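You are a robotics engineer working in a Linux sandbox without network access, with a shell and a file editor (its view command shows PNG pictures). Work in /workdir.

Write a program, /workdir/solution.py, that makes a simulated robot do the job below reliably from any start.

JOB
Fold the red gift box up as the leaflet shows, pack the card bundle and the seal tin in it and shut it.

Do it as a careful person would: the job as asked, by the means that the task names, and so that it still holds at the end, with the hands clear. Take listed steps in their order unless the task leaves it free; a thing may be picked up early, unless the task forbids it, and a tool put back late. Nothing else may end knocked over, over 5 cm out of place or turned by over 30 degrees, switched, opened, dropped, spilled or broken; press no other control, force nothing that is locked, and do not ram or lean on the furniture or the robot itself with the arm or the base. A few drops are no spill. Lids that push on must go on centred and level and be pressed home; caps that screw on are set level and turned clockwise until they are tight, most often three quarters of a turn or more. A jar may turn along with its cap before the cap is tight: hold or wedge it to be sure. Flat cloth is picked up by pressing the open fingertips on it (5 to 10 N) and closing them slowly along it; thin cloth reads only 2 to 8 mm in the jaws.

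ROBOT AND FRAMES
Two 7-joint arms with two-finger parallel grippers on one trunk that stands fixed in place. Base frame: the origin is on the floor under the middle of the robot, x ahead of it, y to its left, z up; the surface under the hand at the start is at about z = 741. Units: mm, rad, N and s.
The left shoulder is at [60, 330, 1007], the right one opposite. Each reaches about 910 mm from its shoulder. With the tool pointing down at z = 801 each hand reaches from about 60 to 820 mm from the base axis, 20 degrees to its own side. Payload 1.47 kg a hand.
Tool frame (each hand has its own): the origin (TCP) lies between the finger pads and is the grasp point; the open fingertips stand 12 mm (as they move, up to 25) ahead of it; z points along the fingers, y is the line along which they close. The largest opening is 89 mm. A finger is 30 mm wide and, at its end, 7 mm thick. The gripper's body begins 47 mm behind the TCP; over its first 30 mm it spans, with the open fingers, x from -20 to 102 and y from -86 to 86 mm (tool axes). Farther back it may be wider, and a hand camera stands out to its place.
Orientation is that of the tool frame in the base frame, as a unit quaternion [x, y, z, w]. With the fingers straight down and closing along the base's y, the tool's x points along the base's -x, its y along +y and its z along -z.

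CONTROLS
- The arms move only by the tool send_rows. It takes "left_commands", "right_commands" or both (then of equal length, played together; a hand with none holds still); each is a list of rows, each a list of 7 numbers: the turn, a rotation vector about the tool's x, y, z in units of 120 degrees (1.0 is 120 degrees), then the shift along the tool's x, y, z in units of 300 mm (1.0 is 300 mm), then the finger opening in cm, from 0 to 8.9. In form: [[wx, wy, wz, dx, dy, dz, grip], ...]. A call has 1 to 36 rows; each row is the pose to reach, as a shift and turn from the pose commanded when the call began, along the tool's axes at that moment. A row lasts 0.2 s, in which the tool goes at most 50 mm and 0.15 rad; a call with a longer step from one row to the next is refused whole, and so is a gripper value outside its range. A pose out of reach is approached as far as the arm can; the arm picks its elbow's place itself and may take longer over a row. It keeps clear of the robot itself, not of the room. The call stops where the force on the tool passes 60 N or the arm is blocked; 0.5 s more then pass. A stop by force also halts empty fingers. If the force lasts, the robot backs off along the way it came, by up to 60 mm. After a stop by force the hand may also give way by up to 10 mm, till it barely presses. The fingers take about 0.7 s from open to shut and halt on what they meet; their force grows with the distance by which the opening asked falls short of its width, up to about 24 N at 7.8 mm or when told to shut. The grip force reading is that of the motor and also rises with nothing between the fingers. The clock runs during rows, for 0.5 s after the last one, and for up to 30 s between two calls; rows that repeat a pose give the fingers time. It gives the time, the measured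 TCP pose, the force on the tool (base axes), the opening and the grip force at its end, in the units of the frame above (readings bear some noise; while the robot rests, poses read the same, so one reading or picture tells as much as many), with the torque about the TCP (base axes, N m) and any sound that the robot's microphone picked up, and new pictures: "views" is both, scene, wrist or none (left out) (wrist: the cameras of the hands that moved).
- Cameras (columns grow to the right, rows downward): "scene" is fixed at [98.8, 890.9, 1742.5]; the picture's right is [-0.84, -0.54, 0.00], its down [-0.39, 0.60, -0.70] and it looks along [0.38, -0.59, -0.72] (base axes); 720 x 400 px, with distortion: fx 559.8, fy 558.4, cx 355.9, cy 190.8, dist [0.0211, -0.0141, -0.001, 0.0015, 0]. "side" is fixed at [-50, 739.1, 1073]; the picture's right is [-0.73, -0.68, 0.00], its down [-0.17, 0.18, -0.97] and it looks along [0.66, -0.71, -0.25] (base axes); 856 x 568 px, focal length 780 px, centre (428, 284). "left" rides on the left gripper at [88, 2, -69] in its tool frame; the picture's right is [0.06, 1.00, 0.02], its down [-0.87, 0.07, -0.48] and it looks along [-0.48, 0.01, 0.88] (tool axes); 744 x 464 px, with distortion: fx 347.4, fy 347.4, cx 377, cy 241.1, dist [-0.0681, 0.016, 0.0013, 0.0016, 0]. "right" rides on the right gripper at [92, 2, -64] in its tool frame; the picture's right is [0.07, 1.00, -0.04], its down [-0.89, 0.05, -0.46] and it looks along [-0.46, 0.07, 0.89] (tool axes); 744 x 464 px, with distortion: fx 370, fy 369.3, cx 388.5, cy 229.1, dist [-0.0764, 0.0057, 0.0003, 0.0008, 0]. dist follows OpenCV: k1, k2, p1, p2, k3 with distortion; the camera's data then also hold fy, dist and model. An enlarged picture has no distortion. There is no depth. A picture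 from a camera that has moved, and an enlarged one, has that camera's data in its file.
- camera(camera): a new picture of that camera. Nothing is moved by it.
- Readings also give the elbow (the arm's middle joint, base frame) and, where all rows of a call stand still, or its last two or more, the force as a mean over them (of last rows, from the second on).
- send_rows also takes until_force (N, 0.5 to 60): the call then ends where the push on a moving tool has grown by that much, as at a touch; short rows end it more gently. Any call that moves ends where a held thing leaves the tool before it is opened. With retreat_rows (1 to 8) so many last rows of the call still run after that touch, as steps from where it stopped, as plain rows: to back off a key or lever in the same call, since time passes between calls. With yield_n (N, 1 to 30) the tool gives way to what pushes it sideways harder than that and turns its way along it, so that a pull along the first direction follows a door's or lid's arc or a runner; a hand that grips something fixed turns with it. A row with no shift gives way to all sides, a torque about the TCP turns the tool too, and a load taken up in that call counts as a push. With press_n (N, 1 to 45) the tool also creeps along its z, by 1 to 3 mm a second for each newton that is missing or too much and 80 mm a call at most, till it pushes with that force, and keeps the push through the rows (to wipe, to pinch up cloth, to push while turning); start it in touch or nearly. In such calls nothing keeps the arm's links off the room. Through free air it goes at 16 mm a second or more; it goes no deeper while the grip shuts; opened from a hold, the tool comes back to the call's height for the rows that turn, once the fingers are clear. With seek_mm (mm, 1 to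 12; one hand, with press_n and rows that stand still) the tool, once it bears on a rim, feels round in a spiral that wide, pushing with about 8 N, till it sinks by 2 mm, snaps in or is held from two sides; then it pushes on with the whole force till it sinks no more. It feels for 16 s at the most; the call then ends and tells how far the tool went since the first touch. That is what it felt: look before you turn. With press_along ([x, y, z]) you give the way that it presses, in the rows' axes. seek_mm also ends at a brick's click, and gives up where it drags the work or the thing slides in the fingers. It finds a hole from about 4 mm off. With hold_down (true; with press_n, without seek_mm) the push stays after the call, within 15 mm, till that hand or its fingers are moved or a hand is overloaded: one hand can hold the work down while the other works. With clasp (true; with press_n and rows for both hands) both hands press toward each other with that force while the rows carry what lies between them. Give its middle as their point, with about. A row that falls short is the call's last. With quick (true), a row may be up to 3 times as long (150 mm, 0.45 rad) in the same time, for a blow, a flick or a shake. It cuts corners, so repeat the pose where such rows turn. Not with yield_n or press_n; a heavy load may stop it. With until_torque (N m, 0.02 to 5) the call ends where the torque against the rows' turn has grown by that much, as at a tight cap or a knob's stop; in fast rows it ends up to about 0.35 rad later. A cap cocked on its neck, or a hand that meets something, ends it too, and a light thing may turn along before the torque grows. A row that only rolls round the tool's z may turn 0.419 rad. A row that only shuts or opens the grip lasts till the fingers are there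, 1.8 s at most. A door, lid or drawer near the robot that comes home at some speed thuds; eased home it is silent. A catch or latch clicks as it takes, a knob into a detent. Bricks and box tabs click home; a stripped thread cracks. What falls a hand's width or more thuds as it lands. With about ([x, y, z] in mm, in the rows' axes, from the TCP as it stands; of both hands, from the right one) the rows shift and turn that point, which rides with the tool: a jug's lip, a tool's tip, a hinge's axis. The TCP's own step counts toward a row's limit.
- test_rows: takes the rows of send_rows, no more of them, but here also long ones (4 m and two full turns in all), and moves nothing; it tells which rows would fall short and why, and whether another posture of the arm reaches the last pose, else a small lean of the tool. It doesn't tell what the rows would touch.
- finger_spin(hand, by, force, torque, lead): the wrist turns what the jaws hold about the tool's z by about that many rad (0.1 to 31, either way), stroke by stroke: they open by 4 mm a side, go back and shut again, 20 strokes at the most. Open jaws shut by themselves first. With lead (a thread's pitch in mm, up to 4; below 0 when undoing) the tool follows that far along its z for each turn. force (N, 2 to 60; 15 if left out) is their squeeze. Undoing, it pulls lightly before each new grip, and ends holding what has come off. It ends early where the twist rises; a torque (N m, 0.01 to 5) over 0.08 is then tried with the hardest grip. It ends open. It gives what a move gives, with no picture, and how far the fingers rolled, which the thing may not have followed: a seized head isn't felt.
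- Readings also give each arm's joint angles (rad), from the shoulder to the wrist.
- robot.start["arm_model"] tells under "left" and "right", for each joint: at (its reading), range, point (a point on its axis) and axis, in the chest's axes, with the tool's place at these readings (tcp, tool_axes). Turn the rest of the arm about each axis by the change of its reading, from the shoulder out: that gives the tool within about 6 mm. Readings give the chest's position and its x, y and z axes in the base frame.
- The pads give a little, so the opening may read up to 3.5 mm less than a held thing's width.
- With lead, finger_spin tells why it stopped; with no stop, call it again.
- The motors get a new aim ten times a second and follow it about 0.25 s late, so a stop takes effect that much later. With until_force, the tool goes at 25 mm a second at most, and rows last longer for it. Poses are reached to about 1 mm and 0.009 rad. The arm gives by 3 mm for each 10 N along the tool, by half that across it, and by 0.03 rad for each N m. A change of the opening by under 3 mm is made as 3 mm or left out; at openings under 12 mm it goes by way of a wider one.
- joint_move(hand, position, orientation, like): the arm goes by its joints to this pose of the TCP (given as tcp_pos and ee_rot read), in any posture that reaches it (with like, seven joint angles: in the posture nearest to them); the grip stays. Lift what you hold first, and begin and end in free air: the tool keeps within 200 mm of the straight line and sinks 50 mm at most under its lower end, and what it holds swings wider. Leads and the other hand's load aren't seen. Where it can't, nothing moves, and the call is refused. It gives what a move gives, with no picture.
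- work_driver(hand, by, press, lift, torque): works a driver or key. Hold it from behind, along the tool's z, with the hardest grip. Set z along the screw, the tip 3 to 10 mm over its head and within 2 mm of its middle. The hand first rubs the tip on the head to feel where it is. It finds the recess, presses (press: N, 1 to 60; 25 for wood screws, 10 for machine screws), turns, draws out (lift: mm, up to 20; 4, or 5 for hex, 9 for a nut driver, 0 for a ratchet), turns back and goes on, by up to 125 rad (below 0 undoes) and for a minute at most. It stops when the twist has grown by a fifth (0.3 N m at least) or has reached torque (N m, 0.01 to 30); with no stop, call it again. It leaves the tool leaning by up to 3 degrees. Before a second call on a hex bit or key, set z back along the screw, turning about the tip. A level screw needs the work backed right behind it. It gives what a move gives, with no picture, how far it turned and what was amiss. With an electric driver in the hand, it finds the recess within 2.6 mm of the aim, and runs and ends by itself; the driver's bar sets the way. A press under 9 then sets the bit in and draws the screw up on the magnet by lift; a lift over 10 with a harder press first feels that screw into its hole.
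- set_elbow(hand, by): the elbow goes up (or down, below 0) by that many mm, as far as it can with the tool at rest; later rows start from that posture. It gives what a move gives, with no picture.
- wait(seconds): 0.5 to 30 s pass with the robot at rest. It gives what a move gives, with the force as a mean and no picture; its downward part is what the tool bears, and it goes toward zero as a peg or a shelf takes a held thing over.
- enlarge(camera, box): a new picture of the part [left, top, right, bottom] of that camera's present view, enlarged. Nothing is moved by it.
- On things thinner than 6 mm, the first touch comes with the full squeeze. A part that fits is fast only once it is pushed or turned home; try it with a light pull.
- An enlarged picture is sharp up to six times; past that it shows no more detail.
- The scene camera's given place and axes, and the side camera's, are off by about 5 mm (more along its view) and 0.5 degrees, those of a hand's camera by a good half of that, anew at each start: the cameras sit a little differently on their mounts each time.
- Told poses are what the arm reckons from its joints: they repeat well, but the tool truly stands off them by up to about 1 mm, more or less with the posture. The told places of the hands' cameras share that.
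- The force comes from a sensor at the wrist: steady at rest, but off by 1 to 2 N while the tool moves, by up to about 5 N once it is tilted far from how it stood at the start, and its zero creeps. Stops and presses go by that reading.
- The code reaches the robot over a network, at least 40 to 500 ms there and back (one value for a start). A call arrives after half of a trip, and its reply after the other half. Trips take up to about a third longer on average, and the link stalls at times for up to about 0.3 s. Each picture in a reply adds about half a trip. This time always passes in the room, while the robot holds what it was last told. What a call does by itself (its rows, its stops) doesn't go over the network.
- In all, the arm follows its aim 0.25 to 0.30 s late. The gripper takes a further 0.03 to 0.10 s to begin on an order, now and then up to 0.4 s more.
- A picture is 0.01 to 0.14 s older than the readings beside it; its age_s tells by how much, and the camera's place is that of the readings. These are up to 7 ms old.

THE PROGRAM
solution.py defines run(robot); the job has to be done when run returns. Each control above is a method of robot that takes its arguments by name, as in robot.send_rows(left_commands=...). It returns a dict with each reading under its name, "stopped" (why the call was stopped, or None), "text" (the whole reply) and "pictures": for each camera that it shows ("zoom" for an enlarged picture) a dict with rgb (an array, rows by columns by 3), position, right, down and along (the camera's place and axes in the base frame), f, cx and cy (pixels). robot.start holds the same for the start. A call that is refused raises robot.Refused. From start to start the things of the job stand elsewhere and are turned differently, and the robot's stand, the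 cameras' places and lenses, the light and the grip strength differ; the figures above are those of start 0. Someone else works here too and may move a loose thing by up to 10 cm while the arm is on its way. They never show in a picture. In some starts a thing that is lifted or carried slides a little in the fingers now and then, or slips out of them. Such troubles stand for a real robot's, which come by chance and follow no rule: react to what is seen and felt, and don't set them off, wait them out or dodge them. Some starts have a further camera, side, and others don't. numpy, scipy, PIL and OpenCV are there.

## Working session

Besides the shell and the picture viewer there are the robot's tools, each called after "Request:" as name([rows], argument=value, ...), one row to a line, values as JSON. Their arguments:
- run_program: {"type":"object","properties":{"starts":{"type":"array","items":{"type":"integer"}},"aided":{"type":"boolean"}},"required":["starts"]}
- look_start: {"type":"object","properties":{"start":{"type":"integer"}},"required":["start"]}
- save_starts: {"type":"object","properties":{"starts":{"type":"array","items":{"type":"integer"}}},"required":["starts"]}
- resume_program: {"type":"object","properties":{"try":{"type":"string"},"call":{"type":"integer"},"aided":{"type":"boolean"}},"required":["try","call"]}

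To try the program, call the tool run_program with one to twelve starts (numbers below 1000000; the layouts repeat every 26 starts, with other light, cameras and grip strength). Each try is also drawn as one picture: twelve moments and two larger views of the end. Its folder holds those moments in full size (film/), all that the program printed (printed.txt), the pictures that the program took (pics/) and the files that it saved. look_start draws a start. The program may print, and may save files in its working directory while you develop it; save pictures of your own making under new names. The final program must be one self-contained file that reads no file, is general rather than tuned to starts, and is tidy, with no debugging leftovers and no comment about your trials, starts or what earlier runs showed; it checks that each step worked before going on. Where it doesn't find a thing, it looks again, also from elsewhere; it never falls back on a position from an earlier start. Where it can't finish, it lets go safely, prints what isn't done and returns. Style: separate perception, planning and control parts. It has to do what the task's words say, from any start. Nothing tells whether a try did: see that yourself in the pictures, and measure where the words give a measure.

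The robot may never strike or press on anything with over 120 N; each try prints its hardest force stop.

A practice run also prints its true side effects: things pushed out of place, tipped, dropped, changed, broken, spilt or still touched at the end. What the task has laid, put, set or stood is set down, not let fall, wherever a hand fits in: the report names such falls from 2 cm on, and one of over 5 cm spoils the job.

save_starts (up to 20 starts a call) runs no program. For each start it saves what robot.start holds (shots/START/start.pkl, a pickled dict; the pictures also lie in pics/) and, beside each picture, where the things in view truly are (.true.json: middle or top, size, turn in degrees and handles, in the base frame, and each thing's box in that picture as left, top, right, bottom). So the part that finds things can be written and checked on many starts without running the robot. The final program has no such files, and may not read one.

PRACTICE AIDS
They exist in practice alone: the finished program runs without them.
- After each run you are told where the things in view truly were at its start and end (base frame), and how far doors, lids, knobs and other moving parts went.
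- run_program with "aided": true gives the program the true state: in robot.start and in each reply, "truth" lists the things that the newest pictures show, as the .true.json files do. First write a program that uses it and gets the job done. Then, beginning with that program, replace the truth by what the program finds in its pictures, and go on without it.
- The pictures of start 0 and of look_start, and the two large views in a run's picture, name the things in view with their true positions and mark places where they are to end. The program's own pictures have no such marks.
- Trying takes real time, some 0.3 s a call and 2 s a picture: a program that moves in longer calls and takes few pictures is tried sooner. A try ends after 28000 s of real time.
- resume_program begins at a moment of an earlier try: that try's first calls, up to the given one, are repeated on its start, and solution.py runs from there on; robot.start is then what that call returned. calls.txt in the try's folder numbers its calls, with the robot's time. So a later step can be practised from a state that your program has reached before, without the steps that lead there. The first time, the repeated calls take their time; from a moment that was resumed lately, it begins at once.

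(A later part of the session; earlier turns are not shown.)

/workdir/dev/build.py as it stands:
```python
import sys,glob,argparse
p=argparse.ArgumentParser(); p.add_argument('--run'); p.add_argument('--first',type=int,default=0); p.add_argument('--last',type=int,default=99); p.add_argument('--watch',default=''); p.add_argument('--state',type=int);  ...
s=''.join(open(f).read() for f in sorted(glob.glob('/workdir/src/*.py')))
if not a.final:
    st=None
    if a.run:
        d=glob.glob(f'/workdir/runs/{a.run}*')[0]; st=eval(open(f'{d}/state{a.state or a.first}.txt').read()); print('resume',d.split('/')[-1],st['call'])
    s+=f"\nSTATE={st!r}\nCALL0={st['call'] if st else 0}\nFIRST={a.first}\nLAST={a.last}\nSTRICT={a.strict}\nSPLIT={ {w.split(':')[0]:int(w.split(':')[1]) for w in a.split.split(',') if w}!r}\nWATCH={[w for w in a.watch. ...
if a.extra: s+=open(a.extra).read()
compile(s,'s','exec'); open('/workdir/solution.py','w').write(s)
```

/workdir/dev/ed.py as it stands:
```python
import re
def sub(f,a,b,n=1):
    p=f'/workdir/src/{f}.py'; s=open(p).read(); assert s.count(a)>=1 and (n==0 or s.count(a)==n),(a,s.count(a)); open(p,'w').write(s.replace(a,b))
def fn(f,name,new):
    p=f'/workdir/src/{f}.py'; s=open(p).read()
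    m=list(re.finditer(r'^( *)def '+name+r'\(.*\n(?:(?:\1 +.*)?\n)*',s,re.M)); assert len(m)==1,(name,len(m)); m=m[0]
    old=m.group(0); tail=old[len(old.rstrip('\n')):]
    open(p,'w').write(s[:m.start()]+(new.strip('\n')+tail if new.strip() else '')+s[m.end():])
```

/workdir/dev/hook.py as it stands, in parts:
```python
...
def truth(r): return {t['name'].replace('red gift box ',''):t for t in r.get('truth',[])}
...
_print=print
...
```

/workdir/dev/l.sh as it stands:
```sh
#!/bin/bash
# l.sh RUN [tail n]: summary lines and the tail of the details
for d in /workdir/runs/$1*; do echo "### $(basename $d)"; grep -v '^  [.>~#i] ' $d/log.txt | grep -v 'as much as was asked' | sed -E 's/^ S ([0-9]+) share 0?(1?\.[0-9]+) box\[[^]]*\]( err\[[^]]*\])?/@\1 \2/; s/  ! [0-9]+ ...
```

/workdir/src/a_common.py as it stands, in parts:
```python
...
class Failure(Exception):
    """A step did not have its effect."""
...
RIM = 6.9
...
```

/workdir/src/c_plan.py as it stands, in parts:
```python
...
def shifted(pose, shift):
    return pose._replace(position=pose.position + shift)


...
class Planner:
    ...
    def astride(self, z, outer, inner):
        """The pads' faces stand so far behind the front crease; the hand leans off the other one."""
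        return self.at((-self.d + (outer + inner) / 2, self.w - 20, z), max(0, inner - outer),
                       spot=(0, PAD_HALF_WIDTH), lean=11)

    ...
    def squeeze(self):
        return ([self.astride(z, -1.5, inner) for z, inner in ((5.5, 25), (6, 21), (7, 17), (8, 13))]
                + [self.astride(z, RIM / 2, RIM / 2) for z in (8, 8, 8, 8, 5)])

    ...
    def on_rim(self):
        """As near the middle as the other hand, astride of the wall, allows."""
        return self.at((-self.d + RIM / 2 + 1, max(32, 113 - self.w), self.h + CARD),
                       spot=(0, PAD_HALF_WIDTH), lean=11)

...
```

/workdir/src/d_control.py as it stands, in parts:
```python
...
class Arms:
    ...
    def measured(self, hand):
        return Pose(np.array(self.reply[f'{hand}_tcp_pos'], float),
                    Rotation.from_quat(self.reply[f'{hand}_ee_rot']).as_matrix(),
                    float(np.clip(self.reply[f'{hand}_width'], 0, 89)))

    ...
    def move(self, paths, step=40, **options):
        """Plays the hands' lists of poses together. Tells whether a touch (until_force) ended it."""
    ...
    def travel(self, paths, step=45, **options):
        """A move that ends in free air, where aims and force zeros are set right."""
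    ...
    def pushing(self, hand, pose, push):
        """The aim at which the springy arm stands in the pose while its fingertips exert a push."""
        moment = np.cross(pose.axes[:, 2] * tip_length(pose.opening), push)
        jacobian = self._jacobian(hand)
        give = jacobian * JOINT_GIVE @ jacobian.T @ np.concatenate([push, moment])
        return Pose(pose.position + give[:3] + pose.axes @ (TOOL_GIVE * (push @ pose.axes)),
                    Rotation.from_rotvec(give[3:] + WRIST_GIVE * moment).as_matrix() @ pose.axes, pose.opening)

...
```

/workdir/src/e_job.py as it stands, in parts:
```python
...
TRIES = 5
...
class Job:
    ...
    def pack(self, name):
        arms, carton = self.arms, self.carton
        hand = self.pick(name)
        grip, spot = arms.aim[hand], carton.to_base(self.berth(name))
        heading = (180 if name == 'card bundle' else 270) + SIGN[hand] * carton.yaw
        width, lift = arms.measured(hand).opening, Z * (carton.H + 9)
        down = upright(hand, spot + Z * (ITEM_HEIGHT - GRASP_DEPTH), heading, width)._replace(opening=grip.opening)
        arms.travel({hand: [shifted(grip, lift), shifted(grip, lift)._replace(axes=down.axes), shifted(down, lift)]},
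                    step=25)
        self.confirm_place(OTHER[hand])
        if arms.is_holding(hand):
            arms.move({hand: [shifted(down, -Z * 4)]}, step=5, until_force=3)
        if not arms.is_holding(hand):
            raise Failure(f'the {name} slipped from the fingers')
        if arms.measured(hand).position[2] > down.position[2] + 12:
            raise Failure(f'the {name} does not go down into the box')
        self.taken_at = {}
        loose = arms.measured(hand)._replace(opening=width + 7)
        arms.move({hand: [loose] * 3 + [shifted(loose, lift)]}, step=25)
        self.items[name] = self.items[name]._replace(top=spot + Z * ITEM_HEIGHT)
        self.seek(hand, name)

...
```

View /tmp/m.png

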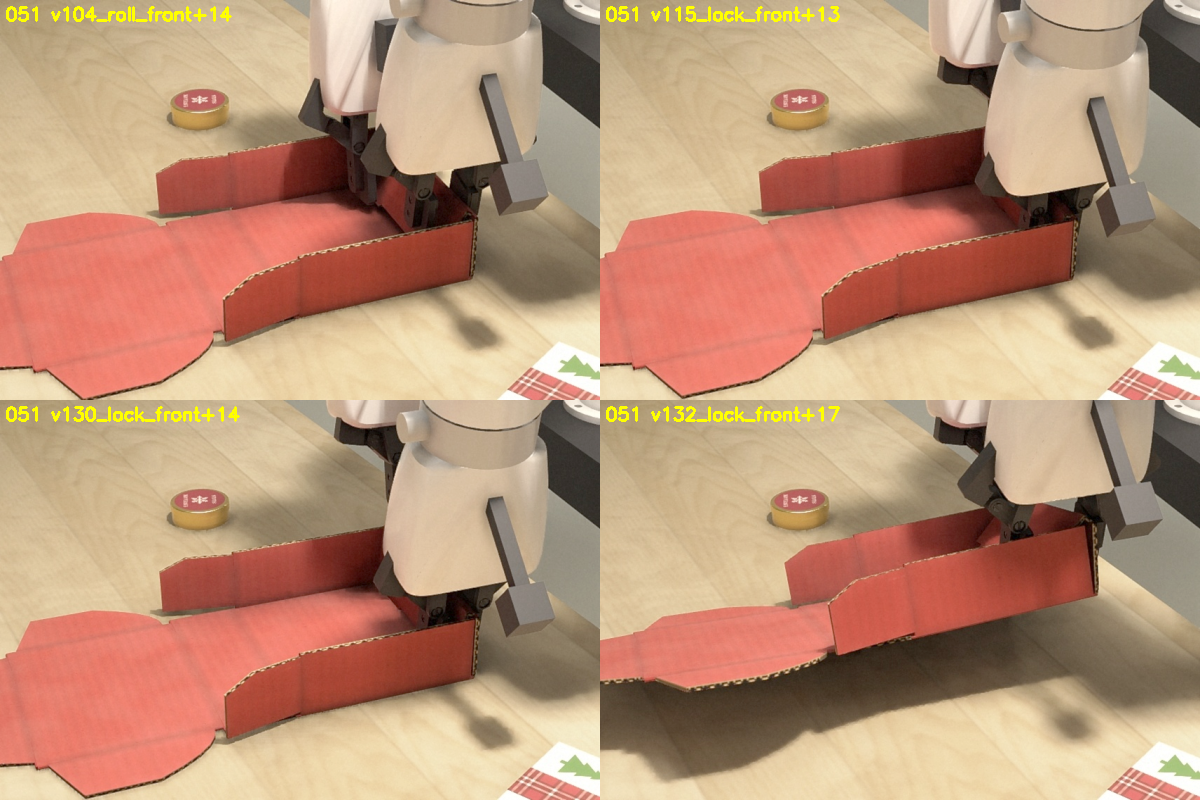

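```bash
cd /workdir && for d in runs/04[5-8]* runs/050*; do echo "${d#runs/} $(grep -E 'lock_front\+(11|12|13)|heard' $d/log.txt | sed -E 's/.*lock_front//; s/.*heard.*/CC/; s/[lr]\[[^]]*\]//' | tr -s ' ' | tr '\n' ' ' | cut -c1-130)"; done; cat > dev/x2.py <<'E'

def run(robot):
    R=[robot.start]; op={'left':1.29,'right':0}
    def rel(tag,h,sh=(0,0,0),o=None,n=5):
        if o is not None: op[h]=o/10
        A=Rotation.from_quat(R[0][h+'_ee_rot']).as_matrix()
        r=R[0]=robot.send_rows(**{h+'_commands':[[0,0,0,*(np.array(sh,float)@A/300*min(1,(i+1)/3)),op[h]] for i in range(n)]},views='scene')
        T=truth(r); _print(tag,r.get('heard'),r['stopped'],r['left_width'],r['left_contact_force'],r['right_contact_force'],[T[k].get('now') for k in('front wall','wall top','inner wall') if k in T])
    rel('now','right')
    rel('push','right',(0,0,-8),n=8)
    rel('push','right',(0,0,-4),n=8)
    rel('back','right',(0,0,8))
    rel('shut','left',o=0,n=6)
    rel('open12','left',o=12,n=6)
    rel('push','right',(0,0,-4),n=6)
    rel('-x','left',(-2,0,0))
    rel('-x','left',(-2,0,0))
    rel('-x','left',(-2,0,0))
E
python dev/build.py --extra dev/x2.py
```

```text
045_start1 +11 F[ 0.3 1.1 20.4] w0 CC +12 F[-0.2 0.6 -0. ] w13 +13 F[ 2.1 1.5 34.9] w0 
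045_start12 +11 F[ 2.3 0.5 17.7] w0 CC +12 F[0.4 0.3 0.2] w13 +13 F[ 2.5 1.8 30.8] w0 
045_start6 +11 F[ 0. 0.9 22.2] w0 CC +12 F[ 0.3 -0.2 -0.2] w13 +13 F[ 3.3 -1.3 33.9] w0 
046_start1 
047_start11 +11 F[ 0.2 0.8 19.6] w0 CC +12 F[ 0.2 -0.2 -0.4] w13 +13 F[ 0.9 1.7 36.1] w0 
047_start32 +11 F[-1.4 0.6 23.9] w0 CC +12 F[-0. -0. -0.1] w13 +13 F[ 0.5 0.6 36.7] w0 
047_start4 +11 F[ 0.7 -1.3 20.7] w0 CC +12 F[0. 0.4 0.1] w13 +13 F[ 1.4 -3.1 34.3] w0 
047_start5 +11 F[-1.3 0. 23. ] w0 CC +12 F[-0.2 0.4 -0.1] w13 +13 F[ 0.7 -1. 36.2] w0 
047_start7 +11 F[ 2. 1.6 18.5] w0 CC +12 F[ 0. 0. -0.2] w13 +13 F[ 3.6 1.9 32.2] w0 
047_start9 +11 F[ 0.3 0.7 19.1] w0 CC +12 F[ 0.1 -0.5 -0. ] w13 +13 F[ 1.2 1. 34.2] w0 
048_start11 +11 F[ 2.4 0.4 21.1] w0 CC +12 F[-0.1 0.1 -0.1] w13 +13 F[ 1.4 1.4 36.2] w0 
050_start0 +11 F[ 1.8 0.7 20.2] w0 +12 F[-0.2 -0.2 -0.3] w12 CC +13 F[ 3. 0.5 34.3] w0 
050_start10 +11 F[-2.4 -0.4 23.7] w0 +12 F[ 0.6 -0. -0.3] w13 +13 F[ 0.8 1. 38.8] w0 +11 F[ 0.1 -0.4 23.1] w0 +12 F[ 0.1 -0.1 -0.5] w13 +13 F[
050_start11 +11 F[-0.8 -1.8 22.6] w0 CC +12 F[ 0.2 0. -0.1] w13 +13 F[ 1.4 0. 36.1] w0 
050_start2 +11 F[ 1. 1.2 20.3] w0 CC +12 F[ 0.5 -0.2 -0.2] w12 +13 F[ 1.6 0.6 36.2] w0 
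050_start3 +11 F[ 0.3 0.5 19.5] w0 CC +12 F[ 0.1 -0. -0. ] w13 +13 F[ 2.5 3. 33.4] w0 
050_start8 +11 F[-0.1 0. 22.2] w0 CC +12 F[ 0.1 -0.2 -0. ] w13 +13 F[ 1.8 1.4 34.9] w0 
```

Request:
resume_program(try="050_start10", call=106, aided=true)

```text
start 10: the program ran to its end; ended at 252 s after 10 calls; force stops 0; side effects: gift box roll is still touched; gift box inner is still touched; picture: runs/052_start10/film.png
truly, at the start (base frame, mm): red gift box middle [508.0, -7.0, 733.0], turned -108.0 degrees; card bundle middle [453.0, 230.0, 740.0], turned 31.0 degrees; red gift box inside top [510.0, -8.0, 734.0], turned -108.0 degrees; seal tin middle [542.0, -244.0, 740.0], turned -104.0 degrees; red gift box left front ear middle [455.0, 115.0, 733.0], turned to -0.0 degrees (shut 90.0, open 0.0); red gift box left side middle [539.0, 87.0, 733.0], turned to -0.0 degrees (shut 90.0, open 0.0); red gift box inner wall middle [372.0, 38.0, 733.0], turned to 0.0 degrees (shut 90.0, open 0.0); red gift box wall top middle [397.0, 29.0, 733.0], turned to -0.0 degrees (shut 90.0, open 0.0); red gift box front wall middle [423.0, 21.0, 733.0], turned to -0.0 degrees (shut 90.0, open 0.0); red gift box right side middle [477.0, -102.0, 733.0], turned to -0.0 degrees (shut 90.0, open 0.0); red gift box right front ear middle [392.0, -74.0, 733.0], turned to -0.0 degrees (shut 90.0, open 0.0); red gift box right back ear middle [561.0, -130.0, 733.0], turned to 0.0 degrees (shut 90.0, open 0.0); red gift box left back ear middle [623.0, 59.0, 733.0], turned to 0.0 degrees (shut 90.0, open 0.0); red gift box back wall middle [593.0, -35.0, 733.0], turned to -0.0 degrees (shut 90.0, open 0.0); red gift box right lid wing middle [647.0, -147.0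, 733.0], turned to 0.0 degrees (shut 90.0, open 0.0); red gift box lid middle [672.0, -62.0, 733.0], turned to -0.0 degrees (shut 90.0, open 0.0)
truly, at the end (base frame, mm): red gift box middle [498.0, 2.0, 733.0], turned -90.0 degrees; card bundle middle [453.0, 230.0, 740.0], turned 31.0 degrees; red gift box inside top [500.0, 2.0, 734.0], turned -90.0 degrees; seal tin middle [542.0, -244.0, 740.0], turned -104.0 degrees; red gift box left front ear middle [436.0, 50.0, 757.0], turned to 89.8 degrees (shut 90.0, open 0.0); red gift box wall top middle [437.0, 2.0, 781.0], turned to 90.1 degrees (shut 90.0, open 0.0); red gift box front wall middle [433.0, 2.0, 757.0], turned to 90.4 degrees (shut 90.0, open 0.0); red gift box inner wall middle [440.0, 2.0, 757.0], turned to 90.4 degrees (shut 90.0, open 0.0); red gift box right front ear middle [437.0, -47.0, 757.0], turned to 89.8 degrees (shut 90.0, open 0.0); red gift box left side middle [498.0, 78.0, 757.0], turned to 89.2 degrees (shut 90.0, open 0.0); red gift box right side middle [498.0, -74.0, 757.0], turned to 89.2 degrees (shut 90.0, open 0.0); red gift box left back ear middle [586.0, 84.0, 757.0], turned to -12.2 degrees (shut 90.0, open 0.0); red gift box back wall middle [587.0, 3.0, 733.0], turned to -0.1 degrees (shut 90.0, open 0.0); red gift box right back ear middle [586.0, -80.0, 757.0], turned to -12.8 degrees (shut 90.0, open 0.0); red gift box lid middle [671.0, 3.0, 733.0], turned to 0.0 degrees (shut 90.0, open 0.0); red gift box left lid wing middle [673.0, 92.0, 733.0], turned to 0.1 degrees (shut 90.0, open 0.0)
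truly, parts that move: red gift box left front ear turns from 90 (shut) to 0 (open) degrees: -0 at the start, -0 to 104.4 on the way, 89.8 at the end; red gift box left side turns from 90 (shut) to 0 (open) degrees: -0 at the start, -0 to 89.2 on the way, 89.2 at the end; red gift box inner wall turns from 90 (shut) to 0 (open) degrees: 0 at the start, 0 to 119.7 on the way, 90.4 at the end; red gift box wall top turns from 90 (shut) to 0 (open) degrees: -0 at the start, -0 to 90.1 on the way, 90.1 at the end; red gift box front wall turns from 90 (shut) to 0 (open) degrees: -0 at the start, -0 to 91.8 on the way, 90.4 at the end; red gift box right side turns from 90 (shut) to 0 (open) degrees: -0 at the start, -0 to 89.2 on the way, 89.2 at the end; red gift box right front ear turns from 90 (shut) to 0 (open) degrees: -0 at the start, -0 to 103.6 on the way, 89.8 at the end; red gift box right back ear turns from 90 (shut) to 0 (open) degrees: 0 at the start, -12.8 to 0 on the way, -12.8 at the end
now None None 13.2 [0.6, -0.4, -0.1] [0.4, -0.2, 20.2] [89.7, 70.6, 106.8]
push None None 13.5 [1.2, -0.3, -0.3] [-4.3, -2.6, 38.6] [90.5, 69.5, 107.9]
push None None 13.5 [1.7, -0.1, -0.6] [-8.0, -4.4, 48.2] [90.6, 69.4, 108.0]
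back None None 13.5 [0.9, -0.1, 0.0] [-1.4, -0.7, 29.9] [90.5, 69.5, 107.9]
shut None None 9.2 [1.9, -0.6, -0.4] [-1.5, -1.0, 29.7] [90.3, 72.8, 107.5]
open12 click, click None 12.5 [0.0, -0.3, -0.2] [0.2, -0.5, 27.4] [90.5, 79.5, 99.5]
push None None 12.5 [0.0, -0.2, -0.2] [-2.3, -1.8, 33.8] [90.6, 87.2, 93.4]
-x None None 12.8 [2.1, -1.9, 0.6] [-2.4, -1.5, 33.5] [90.5, 89.7, 90.8]
-x None None 13.2 [4.7, -2.2, -2.2] [-2.4, -1.3, 33.5] [90.5, 90.0, 90.6]
-x None None 13.5 [7.1, -2.5, -3.7] [-3.7, -1.9, 34.0] [90.3, 90.1, 90.4]
```

```bash
cd /workdir && python - <<'E'
import sys; sys.path.insert(0,'dev')
from ed import *
fn('e_job','lock_front','''
    def lock_front(self, hand, other):
        """The inner wall is squeezed upright; eased again under a push on the rim, its two tabs click home."""
        arms, plan, helper = self.arms, self.plan(hand), self.plan(other)
        rim, clicks = helper.on_rim(), arms.clicks
        arms.move({hand: plan.squeeze(), other: helper.squeeze()})
        if not 6 < arms.measured(hand).opening < 14:
            raise Failure('the front wall is not between the fingers')
        arms.travel({other: helper.unstraddle(25) + [shifted(rim, Z * z) for z in (20, 20, 20, 10)]})
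        arms.move({other: [rim, arms.pushing(other, rim, -Z * 22)]}, step=3)
        for again in range(TRIES):
            if again:
                arms.move({other: [arms.pushing(other, rim, -Z * (34 - 4 * again))]}, step=3)
                arms.move({hand: [plan.astride(6, RIM / 2, RIM / 2)] * 5})
            arms.move({hand: [plan.astride(6, -2.6, RIM + 2.6)] * 3})
            arms.move({other: [arms.pushing(other, rim, -Z * 43)] * 6}, step=3)
            locked = arms.clicks >= clicks + 2
            if locked:
                break
        arms.move({other: [rim, shifted(rim, Z * 8), helper.astride(plan.h + 25, 0, 0)]}, step=15)
        # A wall that is not locked springs open, and would wedge between fingers that leave it no room.
        arms.move({hand: plan.unstraddle(25 if locked else 65)})
''')
fn('c_plan','unstraddle','''
    def unstraddle(self, inner):
        return [self.astride(z, -18, inner) for z in (6, 6, 6, self.h + 25)]
''')
E
awk '/^== 15/,/^== 16/' runs/050_start8/log.txt | grep -v survey+ | cut -c1-170 | tr -s ' '; grep -E '^ S (217|236|254|271)' runs/050_start8/log.txt | cut -c1-60
```

```text
== 15 packing the card bundle call 217 t 520.3 real 703
 . 218 pick+5 r[ 66.3 -189.7 235.1] F[-0.2 0.2 0.1] w0
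 . 219 seek+8 l[ 98.4 239.9 252.1] F[ 0.2 0.4 -0.4] w89
 i card bundle (array([596.8, 238. , 749.1]), 69, 50.0, 0.94) ([597.0, 237.0, 741.0], -111.0, 50.0)
 . 221 pick+9 l[157.4 242.3 106.9] F[ 0. -0.3 0.4] w89
 i card bundle (array([596.8, 236. , 749.1]), 69, 50.5, 0.99) ([597.0, 237.0, 741.0], -111.0, 50.0)
 . 223 pick+14 l[156.9 240.2 35.8] F[-0.4 0.1 0.3] w78
 > 224 pick+15 l[157.9 240.6 11.5] F[ 0. -0.1 -0.1] w78
 > 225 pick+17 l[158. 240.4 4.9] F[0.1 0. 0.1] w50
 . 226 pack+7 l[ 3.8 32.2 61.4] F[ 0.2 0.3 -1. ] w50
 ! 228 stopped in row 7 (left hand): the force on the tool changed by as much as was asked; the commanded pose now lies on the row's line, as far along as th
 > 228 pack+11 l[ 3.9 32.9 38.9] F[0.1 0.4 1.9] w50
 # 230 box[436.1 -2. -0.7] err[3.1 9. 2.3] bw=44 l=6
 PRINT Packing the card bundle: the card bundle does not go down into the box
 > 231 let_go+7 l[157.8 240.4 63.5] F[ 0.2 -0.4 -0. ] w50
 ! 232 stopped in row 14 (left hand): the force on the tool changed by as much as was asked; the commanded pose now lies on the row's line, as far along as t
 > 232 let_go+8 l[157.2 240.3 4.6] F[ 0.4 -0. 1.6] w50
 > 233 let_go+10 l[157.3 240.3 6.3] F[ 0.2 -0.1 1.2] w60
 S 236 share 0.93 box[434.6 -10.4 -3.3] err[ 1.6 0.6 -0.3]
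 RETRY packing the card bundle
 # 237 box[434.6 -10.4 -3.3] err[ 1.6 0.6 -0.3]
 . 238 pick+5 r[ 76.9 -185.9 234.8] F[-0.2 0.4 0. ] w0
 . 239 seek+8 l[172.8 258.9 251.1] F[-0.3 0.5 -0.1] w89
 i card bundle (array([595.8, 238. , 749.1]), 69, 50.0, 1.05) ([597.0, 236.0, 741.0], -111.0, 50.0)
 . 241 pick+9 l[145.9 256.6 106.1] F[ 0. -0.3 0.1] w89
 i card bundle (array([596.3, 236.5, 749.1]), 69, 50.5, 0.95) ([597.0, 236.0, 741.0], -111.0, 50.0)
 . 243 pick+14 l[147.5 255.9 35.8] F[0. 0.1 0. ] w78
 > 244 pick+15 l[147.9 256. 11. ] F[ 0.5 -0.2 0.4] w78
 > 245 pick+17 l[147.8 256. 4.5] F[ 0.5 -0.1 0.2] w50
 . 246 pack+7 l[ 4.7 32.1 62.2] F[-0.3 0. -0.5] w50
 ! 248 stopped in row 13 (left hand): the force on the tool changed by as much as was asked; the commanded pose now lies on the row's line, as far along as t
 > 248 pack+11 l[ 4.2 32.8 7.2] F[1.2 0.2 1.6] w50
 > 249 pack+18 l[ 4. 32.4 63. ] F[0.3 0.1 0.7] w57
 . 250 seek+8 l[ 28.4 33.7 255. ] F[ 0.2 -0.2 0.5] w89
 i card bundle (array([440.4, 24.3, 752.1]), -3, 50.0, 1.16) ([441.0, 23.0, 744.0], 177.0, 50.0)
 S 254 share 0.91 box[434.4 -12. -4.6] err[ 1.4 1. -0.6]
== 16 packing the seal tin call 254 t 597.8 real 786
 S 217 share 0.87 box[436.1  -2.   -0.7] err[ 2.1  1.  -0.7]
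 S 236 share 0.93 box[434.6 -10.4  -3.3] err[ 1.6  0.6 -0.3]
 S 254 share 0.91 box[434.4 -12.   -4.6] err[ 1.4  1.  -0.6]
 S 271 share 0.90 box[434.5 -12.   -4.6] err[ 1.5  1.  -0.6]
```

```bash
cd /workdir && python - <<'E'
import sys; sys.path.insert(0,'dev')
from ed import *
sub('e_job',"""        arms.travel({hand: [shifted(grip, lift), shifted(grip, lift)._replace(axes=down.axes), shifted(down, lift)]},
                    step=25)
""","""        clear_of_lid = shifted(down, self.plan(hand).way(Y * 115))
        way = grip, grip._replace(axes=down.axes), clear_of_lid, down
        arms.travel({hand: [shifted(pose, lift) for pose in way]}, step=25)
""")
E
python dev/build.py --run 050_start0 --first 6 --last 11 --strict 3
```

```text
resume 050_start0 91
```

Request:
resume_program(try="050_start0", call=91, aided=true)

```text
start 0: the program ran to its end; ended at 398 s after 96 calls; force stops 0; side effects: none; picture: runs/053_start0/film.png
truly, at the start (base frame, mm): red gift box middle [456.0, 4.0, 743.0], turned -108.0 degrees; card bundle middle [396.0, 317.0, 749.0], turned -128.0 degrees; red gift box inside top [458.0, 4.0, 744.0], turned -108.0 degrees; seal tin middle [467.0, -189.0, 749.0], turned -96.0 degrees; red gift box right side middle [422.0, -102.0, 743.0], turned to 0.0 degrees (shut 90.0, open 0.0); red gift box right back ear middle [511.0, -131.0, 743.0], turned to 0.0 degrees (shut 90.0, open 0.0); red gift box right front ear middle [329.0, -72.0, 743.0], turned to -0.0 degrees (shut 90.0, open 0.0); red gift box right lid wing middle [602.0, -149.0, 743.0], turned to 0.0 degrees (shut 90.0, open 0.0); red gift box left front ear middle [397.0, 141.0, 743.0], turned to -0.0 degrees (shut 90.0, open 0.0); red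 gift box back wall middle [546.0, -25.0, 743.0], turned to -0.0 degrees (shut 90.0, open 0.0); red gift box left side middle [491.0, 111.0, 743.0], turned to 0.0 degrees (shut 90.0, open 0.0); red gift box front wall middle [367.0, 33.0, 743.0], turned to -0.0 degrees (shut 90.0, open 0.0); red gift box wall top middle [341.0, 42.0, 743.0], turned to -0.0 degrees (shut 90.0, open 0.0); red gift box lid middle [630.0, -52.0, 743.0], turned to 0.0 degrees (shut 90.0, open 0.0); red gift box left back ear middle [580.0, 82.0, 743.0], turned to 0.0 degrees (shut 90.0, open 0.0); red gift box inner wall middle [315.0, 50.0, 743.0], turned to 0.0 degrees (shut 90.0, open 0.0)
truly, at the end (base frame, mm): red gift box middle [387.0, 11.0, 743.0], turned -90.0 degrees; card bundle middle [396.0, 317.0, 749.0], turned -128.0 degrees; red gift box inside top [389.0, 11.0, 744.0], turned -90.0 degrees; seal tin middle [467.0, -189.0, 749.0], turned -96.0 degrees; red gift box wall top middle [320.0, 10.0, 791.0], turned to 88.3 degrees (shut 90.0, open 0.0); red gift box left side middle [386.0, 99.0, 767.0], turned to 89.4 degrees (shut 90.0, open 0.0); red gift box right side middle [387.0, -77.0, 767.0], turned to 89.4 degrees (shut 90.0, open 0.0); red gift box left front ear middle [319.0, 67.0, 767.0], turned to 89.6 degrees (shut 90.0, open 0.0); red gift box left back ear middle [454.0, 73.0, 767.0], turned to 88.2 degrees (shut 90.0, open 0.0); red gift box right back ear middle [454.0, -50.0, 767.0], turned to 88.9 degrees (shut 90.0, open 0.0); red gift box inner wall middle [324.0, 10.0, 767.0], turned to 90.8 degrees (shut 90.0, open 0.0); red gift box front wall middle [316.0, 10.0, 767.0], turned to 89.4 degrees (shut 90.0, open 0.0); red gift box back wall middle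 [481.0, 11.0, 745.0], turned to 6.1 degrees (shut 90.0, open 0.0); red gift box left lid wing middle [569.0, 96.0, 772.0], turned to 89.5 degrees (shut 90.0, open 0.0); red gift box right lid wing middle [572.0, -89.0, 755.0], turned to 1.4 degrees (shut 90.0, open 0.0); red gift box lid middle [569.0, 12.0, 755.0], turned to -0.1 degrees (shut 90.0, open 0.0)
truly, parts that move: red gift box right side turns from 90 (shut) to 0 (open) degrees: 0 at the start, 0 to 144.9 on the way, 89.4 at the end; red gift box right back ear turns from 90 (shut) to 0 (open) degrees: 0 at the start, -24.9 to 157.7 on the way, 88.9 at the end; red gift box right front ear turns from 90 (shut) to 0 (open) degrees: -0 at the start, -24.9 to 155.3 on the way, 89.6 at the end; red gift box right lid wing turns from 90 (shut) to 0 (open) degrees: 0 at the start, 0 to 6.2 on the way, 1.4 at the end; red gift box left front ear turns from 90 (shut) to 0 (open) degrees: -0 at the start, -25.6 to 156.5 on the way, 89.6 at the end; red gift box back wall turns from 90 (shut) to 0 (open) degrees: -0 at the start, -0.7 to 90.5 on the way, 6.1 at the end; red gift box left side turns from 90 (shut) to 0 (open) degrees: 0 at the start, 0 to 145.2 on the way, 89.4 at the end; red gift box front wall turns from 90 (shut) to 0 (open) degrees: -0 at the start, -0 to 92.4 on the way, 89.4 at the end
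END True the left lid wing
```

```bash
cd /workdir && dev/l.sh 053; grep -E 'lock_front|heard' runs/053*/log.txt | cut -c1-90 | tr -s ' '
```

```text
### 053_start0
 | 6: cc @115 .91 wt=92(90) ls=89(88) lfe=90(91) lbe=-11(0) rs=89(90) rfe=90(93) rbe=-11(0)  | 7: @128 .94 lbe=88(85)  | 8: @138 .94 rbe=89(85)  | 9: @151 .93 fw=89(89) iw=89(90)  | 10: @162 .98 bw=4(5)  | 11:  bring 386 11 @170 .96 wt=88(90) @185 .96 llw=90(89) 
END True the left lid wing t 396.5 real 271
 > 106 lock_front+4 l[-65.8 52. 7.3] F[0.1 1.1 0.9] w9 r[-65.9 -52.7 7.7] F[0.2 0.2
 . 107 lock_front+7 r[-65.6 -17.2 63.1] F[-0.1 0.2 0.2] w0
 > 108 lock_front+8 r[-64.2 -17. 53.6] F[ 0.7 -1.7 23.5] w0
 ! 109 heard: click, click
 > 109 lock_front+13 l[-66.5 52. 8.8] F[0.2 0.3 0.1] w12
 > 110 lock_front+14 r[-64.1 -16.8 51.5] F[ 2.4 0.4 40.3] w0
 > 111 lock_front+18 r[-69.2 -52.6 75.1] F[-0.1 0.1 0.1] w0
 > 112 lock_front+20 l[-65.8 52.7 76.1] F[ 0.2 0.1 -0.4] w43
```

```bash
cd /workdir && python dev/build.py --strict 0
```

```text
(no output)
```

Request:
run_program(starts=[36,13,14,15])

```text
start 36: the program ran to its end; ended at 714 s after 296 calls; force stops 0; side effects: none; picture: runs/054_start36/film.png
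truly, at the start (base frame, mm): red gift box middle [508.0, -7.0, 733.0], turned -108.0 degrees; card bundle middle [453.0, 230.0, 740.0], turned 31.0 degrees; red gift box inside top [510.0, -8.0, 734.0], turned -108.0 degrees; seal tin middle [542.0, -244.0, 740.0], turned -104.0 degrees; red gift box left front ear middle [455.0, 115.0, 733.0], turned to -0.0 degrees (shut 90.0, open 0.0); red gift box left side middle [539.0, 87.0, 733.0], turned to -0.0 degrees (shut 90.0, open 0.0); red gift box wall top middle [397.0, 29.0, 733.0], turned to -0.0 degrees (shut 90.0, open 0.0); red gift box front wall middle [423.0, 21.0, 733.0], turned to -0.0 degrees (shut 90.0, open 0.0); red gift box inner wall middle [372.0, 38.0, 733.0], turned to 0.0 degrees (shut 90.0, open 0.0); red gift box right back ear middle [561.0, -130.0, 733.0], turned to 0.0 degrees (shut 90.0, open 0.0); red gift box right side middle [477.0, -102.0, 733.0], turned to -0.0 degrees (shut 90.0, open 0.0); red gift box right lid wing middle [647.0, -147.0, 733.0], turned to 0.0 degrees (shut 90.0, open 0.0); red gift box right front ear middle [392.0, -74.0, 733.0], turned to -0.0 degrees (shut 90.0, open 0.0); red gift box left back ear middle [623.0, 59.0, 733.0], turned to 0.0 degrees (shut 90.0, open 0.0); red gift box back wall middle [593.0, -35.0, 733.0], turned to -0.0 degrees (shut 90.0, open 0.0); red gift box lid middle [672.0, -62.0, 733.0], turned to -0.0 degrees (shut 90.0, open 0.0)
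truly, at the end (base frame, mm): red gift box middle [432.0, 1.0, 733.0], turned -90.0 degrees; card bundle middle [437.0, 27.0, 743.0], turned 0.0 degrees; red gift box left back ear middle [494.0, 49.0, 757.0], turned to 89.5 degrees (shut 90.0, open 0.0); red gift box right back ear middle [494.0, -49.0, 757.0], turned to 89.5 degrees (shut 90.0, open 0.0); red gift box back wall middle [497.0, 0.0, 757.0], turned to 89.1 degrees (shut 90.0, open 0.0); red gift box lid middle [438.0, 1.0, 780.0], turned to 92.0 degrees (shut 90.0, open 0.0); red gift box right lid wing middle [435.0, -71.0, 762.0], turned to 90.1 degrees (shut 90.0, open 0.0); red gift box left lid wing middle [436.0, 72.0, 762.0], turned to 90.1 degrees (shut 90.0, open 0.0); red gift box right side middle [431.0, -76.0, 757.0], turned to 89.3 degrees (shut 90.0, open 0.0); red gift box left side middle [432.0, 77.0, 757.0], turned to 89.3 degrees (shut 90.0, open 0.0); red gift box wall top middle [370.0, 1.0, 781.0], turned to 84.6 degrees (shut 90.0, open 0.0); red gift box left front ear middle [370.0, 50.0, 757.0], turned to 89.5 degrees (shut 90.0, open 0.0); red gift box lid flap middle [378.0, 1.0, 759.0], turned to 88.0 degrees (shut 90.0, open 0.0); red gift box inner wall middle [374.0, 1.0, 758.0], turned to 94.5 degrees (shut 90.0, open 0.0); red gift box front wall middle [367.0, 1.0, 757.0], turned to 89.4 degrees (shut 90.0, open 0.0); leaflet middle [893.0, 147.0, 864.0], turned -77.0 degrees
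truly, parts that move: red gift box left front ear turns from 90 (shut) to 0 (open) degrees: -0 at the start, -27.6 to 153.3 on the way, 89.5 at the end; red gift box left side turns from 90 (shut) to 0 (open) degrees: -0 at the start, -0 to 146 on the way, 89.3 at the end; red gift box wall top turns from 90 (shut) to 0 (open) degrees: -0 at the start, -0 to 90.9 on the way, 84.6 at the end; red gift box front wall turns from 90 (shut) to 0 (open) degrees: -0 at the start, -0 to 92.1 on the way, 89.4 at the end; red gift box inner wall turns from 90 (shut) to 0 (open) degrees: 0 at the start, -0.1 to 122.1 on the way, 94.5 at the end; red gift box right back ear turns from 90 (shut) to 0 (open) degrees: 0 at the start, -23.9 to 160.1 on the way, 89.5 at the end; red gift box right side turns from 90 (shut) to 0 (open) degrees: -0 at the start, -0 to 144.6 on the way, 89.3 at the end; red gift box right lid wing turns from 90 (shut) to 0 (open) degrees: 0 at the start, 0 to 154.7 on the way, 90.1 at the end
Packing the seal tin: the seal tin is not between the fingers
END True shutting the lid

start 13: the program ran to its end; ended at 615 s after 287 calls; force stops 0; side effects: none; picture: runs/054_start13/film.png
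truly, at the start (base frame, mm): red gift box middle [406.0, 21.0, 736.0], turned -102.0 degrees; card bundle middle [368.0, 206.0, 743.0], turned -15.0 degrees; red gift box inside top [408.0, 21.0, 738.0], turned -102.0 degrees; seal tin middle [400.0, -282.0, 743.0], turned -112.0 degrees; red gift box right back ear middle [475.0, -106.0, 736.0], turned to 0.0 degrees (shut 90.0, open 0.0); red gift box right lid wing middle [568.0, -114.0, 736.0], turned to 0.0 degrees (shut 90.0, open 0.0); red gift box right side middle [384.0, -87.0, 736.0], turned to -0.0 degrees (shut 90.0, open 0.0); red gift box left side middle [428.0, 130.0, 736.0], turned to -0.0 degrees (shut 90.0, open 0.0); red gift box left back ear middle [520.0, 111.0, 736.0], turned to 0.0 degrees (shut 90.0, open 0.0); red gift box left front ear middle [335.0, 149.0, 736.0], turned to -0.0 degrees (shut 90.0, open 0.0); red gift box lid middle [585.0, -15.0, 736.0], turned to -0.0 degrees (shut 90.0, open 0.0); red gift box back wall middle [498.0, 2.0, 736.0], turned to -0.0 degrees (shut 90.0, open 0.0); stamp cleaner bottle middle [360.0, -464.0, 847.0], turned 116.0 degrees; red gift box front wall middle [313.0, 40.0, 736.0], turned to -0.0 degrees (shut 90.0, open 0.0); red gift box lid flap middle [668.0, -32.0, 736.0], turned to 0.0 degrees (shut 90.0, open 0.0); red gift box left lid wing middle [608.0, 82.0, 736.0], turned to 0.0 degrees (shut 90.0, open 0.0)
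truly, at the end (base frame, mm): red gift box middle [434.0, -8.0, 736.0], turned -90.0 degrees; card bundle middle [437.0, 30.0, 746.0], turned 0.0 degrees; red gift box inside top [436.0, -8.0, 738.0], turned -90.0 degrees; seal tin middle [439.0, -43.0, 746.0], turned 172.0 degrees; red gift box right back ear middle [499.0, -63.0, 761.0], turned to 89.5 degrees (shut 90.0, open 0.0); red gift box left back ear middle [500.0, 48.0, 761.0], turned to 89.5 degrees (shut 90.0, open 0.0); red gift box back wall middle [504.0, -8.0, 762.0], turned to 87.5 degrees (shut 90.0, open 0.0); red gift box lid middle [441.0, -8.0, 787.0], turned to 92.6 degrees (shut 90.0, open 0.0); red gift box left lid wing middle [439.0, 73.0, 768.0], turned to 90.7 degrees (shut 90.0, open 0.0); red gift box right lid wing middle [438.0, -88.0, 768.0], turned to 89.7 degrees (shut 90.0, open 0.0); red gift box left side middle [434.0, 77.0, 762.0], turned to 91.4 degrees (shut 90.0, open 0.0); red gift box right side middle [434.0, -92.0, 762.0], turned to 91.4 degrees (shut 90.0, open 0.0); red gift box wall top middle [369.0, -7.0, 788.0], turned to 86.4 degrees (shut 90.0, open 0.0); red gift box lid flap middle [377.0, -7.0, 766.0], turned to 87.1 degrees (shut 90.0, open 0.0); red gift box left front ear middle [369.0, 47.0, 761.0], turned to 89.6 degrees (shut 90.0, open 0.0); red gift box right front ear middle [369.0, -61.0, 761.0], turned to 89.6 degrees (shut 90.0, open 0.0)
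truly, parts that move: red gift box right back ear turns from 90 (shut) to 0 (open) degrees: 0 at the start, -27.3 to 161.2 on the way, 89.5 at the end; red gift box right lid wing turns from 90 (shut) to 0 (open) degrees: 0 at the start, 0 to 154.9 on the way, 89.7 at the end; red gift box right side turns from 90 (shut) to 0 (open) degrees: -0 at the start, -0 to 145.9 on the way, 91.4 at the end; red gift box left side turns from 90 (shut) to 0 (open) degrees: -0 at the start, -0 to 146.5 on the way, 91.4 at the end; red gift box left back ear turns from 90 (shut) to 0 (open) degrees: 0 at the start, -27.9 to 161.8 on the way, 89.5 at the end; red gift box left front ear turns from 90 (shut) to 0 (open) degrees: -0 at the start, -27.9 to 162.9 on the way, 89.6 at the end; red gift box lid turns from 90 (shut) to 0 (open) degrees: -0 at the start, -25.7 to 92.6 on the way, 92.6 at the end; red gift box back wall turns from 90 (shut) to 0 (open) degrees: -0 at the start, -0.9 to 90.5 on the way, 87.5 at the end
The left side: the box has moved
END True shutting the lid

start 14: the program ran to its end; ended at 659 s after 280 calls; force stops 0; side effects: none; picture: runs/054_start14/film.png
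truly, at the start (base frame, mm): red gift box middle [560.0, -3.0, 747.0], turned -108.0 degrees; card bundle middle [610.0, 241.0, 754.0], turned 165.0 degrees; red gift box inside top [561.0, -3.0, 748.0], turned -108.0 degrees; seal tin middle [547.0, -254.0, 754.0], turned -93.0 degrees; red gift box left front ear middle [508.0, 136.0, 747.0], turned to -0.0 degrees (shut 90.0, open 0.0); red gift box inner wall middle [419.0, 44.0, 747.0], turned to -0.0 degrees (shut 90.0, open 0.0); red gift box wall top middle [446.0, 35.0, 747.0], turned to -0.0 degrees (shut 90.0, open 0.0); red gift box front wall middle [474.0, 26.0, 747.0], turned to -0.0 degrees (shut 90.0, open 0.0); red gift box left side middle [596.0, 107.0, 747.0], turned to -0.0 degrees (shut 90.0, open 0.0); red gift box right front ear middle [435.0, -83.0, 747.0], turned to -0.0 degrees (shut 90.0, open 0.0); red gift box right side middle [523.0, -112.0, 747.0], turned to -0.0 degrees (shut 90.0, open 0.0); stamp cleaner bottle middle [538.0, 480.0, 858.0], turned -6.0 degrees; red gift box right back ear middle [608.0, -140.0, 747.0], turned to 0.0 degrees (shut 90.0, open 0.0); red gift box left back ear middle [681.0, 79.0, 747.0], turned to 0.0 degrees (shut 90.0, open 0.0); red gift box back wall middle [645.0, -31.0, 747.0], turned to -0.0 degrees (shut 90.0, open 0.0); red gift box right lid wing middle [696.0, -158.0, 747.0], turned to 0.0 degrees (shut 90.0, open 0.0)
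truly, at the end (base frame, mm): red gift box middle [459.0, 1.0, 747.0], turned -90.0 degrees; red gift box right back ear middle [519.0, -60.0, 772.0], turned to 90.3 degrees (shut 90.0, open 0.0); red gift box left back ear middle [520.0, 62.0, 772.0], turned to 90.4 degrees (shut 90.0, open 0.0); red gift box back wall middle [524.0, 1.0, 773.0], turned to 87.6 degrees (shut 90.0, open 0.0); red gift box lid middle [466.0, 1.0, 798.0], turned to 92.7 degrees (shut 90.0, open 0.0); red gift box right lid wing middle [462.0, -84.0, 779.0], turned to 90.8 degrees (shut 90.0, open 0.0); red gift box left lid wing middle [463.0, 86.0, 779.0], turned to 91.7 degrees (shut 90.0, open 0.0); red gift box right side middle [458.0, -88.0, 773.0], turned to 90.9 degrees (shut 90.0, open 0.0); red gift box left side middle [459.0, 91.0, 773.0], turned to 91.3 degrees (shut 90.0, open 0.0); red gift box wall top middle [397.0, 2.0, 798.0], turned to 90.0 degrees (shut 90.0, open 0.0); red gift box lid flap middle [405.0, 2.0, 776.0], turned to 87.0 degrees (shut 90.0, open 0.0); red gift box left front ear middle [398.0, 59.0, 772.0], turned to 89.6 degrees (shut 90.0, open 0.0); red gift box inner wall middle [401.0, 2.0, 773.0], turned to 89.2 degrees (shut 90.0, open 0.0); red gift box front wall middle [394.0, 2.0, 773.0], turned to 89.4 degrees (shut 90.0, open 0.0); leaflet middle [997.0, -13.0, 878.0], turned -104.0 degrees; stamp cleaner bottle middle [538.0, 480.0, 858.0], turned -6.0 degrees
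truly, parts that move: red gift box left front ear turns from 90 (shut) to 0 (open) degrees: -0 at the start, -27.9 to 160.6 on the way, 89.6 at the end; red gift box inner wall turns from 90 (shut) to 0 (open) degrees: -0 at the start, -0 to 109.2 on the way, 89.2 at the end; red gift box wall top turns from 90 (shut) to 0 (open) degrees: -0 at the start, -0 to 97.5 on the way, 90 at the end; red gift box front wall turns from 90 (shut) to 0 (open) degrees: -0 at the start, -0 to 90.6 on the way, 89.4 at the end; red gift box left side turns from 90 (shut) to 0 (open) degrees: -0 at the start, -0 to 146.7 on the way, 91.3 at the end; red gift box right front ear turns from 90 (shut) to 0 (open) degrees: -0 at the start, -25.9 to 157.9 on the way, 89.6 at the end; red gift box right side turns from 90 (shut) to 0 (open) degrees: -0 at the start, -0 to 145.4 on the way, 90.9 at the end; red gift box right back ear turns from 90 (shut) to 0 (open) degrees: 0 at the start, -26 to 158.6 on the way, 90.3 at the end
END True shutting the lid

start 15: the program ran to its end; ended at 658 s after 314 calls; force stops 0; side effects: none; picture: runs/054_start15/film.png
truly, at the start (base frame, mm): red gift box middle [570.0, 33.0, 751.0], turned -80.0 degrees; card bundle middle [569.0, 225.0, 757.0], turned -53.0 degrees; red gift box inside top [572.0, 34.0, 752.0], turned -80.0 degrees; seal tin middle [624.0, -302.0, 757.0], turned -64.0 degrees; red gift box left side middle [552.0, 137.0, 751.0], turned to 0.0 degrees (shut 90.0, open 0.0); red gift box right front ear middle [496.0, -86.0, 751.0], turned to -0.0 degrees (shut 90.0, open 0.0); red gift box left front ear middle [459.0, 120.0, 751.0], turned to -0.0 degrees (shut 90.0, open 0.0); red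 gift box left back ear middle [641.0, 152.0, 751.0], turned to 0.0 degrees (shut 90.0, open 0.0); red gift box inner wall middle [429.0, 9.0, 751.0], turned to 0.0 degrees (shut 90.0, open 0.0); red gift box wall top middle [455.0, 13.0, 751.0], turned to -0.0 degrees (shut 90.0, open 0.0); red gift box right side middle [588.0, -70.0, 751.0], turned to 0.0 degrees (shut 90.0, open 0.0); red gift box front wall middle [480.0, 18.0, 751.0], turned to -0.0 degrees (shut 90.0, open 0.0); red gift box back wall middle [659.0, 49.0, 751.0], turned to -0.0 degrees (shut 90.0, open 0.0); red gift box left lid wing middle [730.0, 157.0, 751.0], turned to 0.0 degrees (shut 90.0, open 0.0); red gift box right back ear middle [677.0, -54.0, 751.0], turned to 0.0 degrees (shut 90.0, open 0.0); red gift box lid middle [744.0, 64.0, 751.0], turned to 0.0 degrees (shut 90.0, open 0.0)
truly, at the end (base frame, mm): red gift box middle [484.0, -2.0, 751.0], turned -90.0 degrees; red gift box left back ear middle [549.0, 54.0, 774.0], turned to 89.4 degrees (shut 90.0, open 0.0); red gift box right back ear middle [549.0, -58.0, 774.0], turned to 89.3 degrees (shut 90.0, open 0.0); red gift box back wall middle [553.0, -2.0, 774.0], turned to 87.2 degrees (shut 90.0, open 0.0); red gift box lid middle [492.0, -2.0, 796.0], turned to 93.3 degrees (shut 90.0, open 0.0); red gift box left lid wing middle [489.0, 75.0, 779.0], turned to 89.0 degrees (shut 90.0, open 0.0); red gift box right lid wing middle [489.0, -80.0, 779.0], turned to 89.1 degrees (shut 90.0, open 0.0); red gift box left side middle [485.0, 80.0, 774.0], turned to 89.3 degrees (shut 90.0, open 0.0); red gift box right side middle [484.0, -84.0, 774.0], turned to 89.3 degrees (shut 90.0, open 0.0); red gift box wall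 top middle [420.0, -2.0, 797.0], turned to 86.1 degrees (shut 90.0, open 0.0); red gift box left front ear middle [420.0, 51.0, 774.0], turned to 89.6 degrees (shut 90.0, open 0.0); red gift box lid flap middle [428.0, -2.0, 777.0], turned to 86.3 degrees (shut 90.0, open 0.0); red gift box inner wall middle [423.0, -2.0, 774.0], turned to 93.0 degrees (shut 90.0, open 0.0); red gift box front wall middle [416.0, -2.0, 774.0], turned to 89.4 degrees (shut 90.0, open 0.0); leaflet middle [1023.0, 4.0, 882.0], turned -89.0 degrees
truly, parts that move: red gift box left side turns from 90 (shut) to 0 (open) degrees: 0 at the start, 0 to 142.5 on the way, 89.3 at the end; red gift box right front ear turns from 90 (shut) to 0 (open) degrees: -0 at the start, -19.2 to 154.6 on the way, 89.6 at the end; red gift box left front ear turns from 90 (shut) to 0 (open) degrees: -0 at the start, -18.2 to 155.2 on the way, 89.6 at the end; red gift box left back ear turns from 90 (shut) to 0 (open) degrees: 0 at the start, -18.2 to 159.3 on the way, 89.4 at the end; red gift box inner wall turns from 90 (shut) to 0 (open) degrees: 0 at the start, -0.1 to 109.5 on the way, 93 at the end; red gift box wall top turns from 90 (shut) to 0 (open) degrees: -0 at the start, -0 to 91.1 on the way, 86.1 at the end; red gift box right side turns from 90 (shut) to 0 (open) degrees: 0 at the start, 0 to 142.8 on the way, 89.3 at the end; red gift box front wall turns from 90 (shut) to 0 (open) degrees: -0 at the start, -0 to 93 on the way, 89.4 at the end
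END True shutting the lid
```

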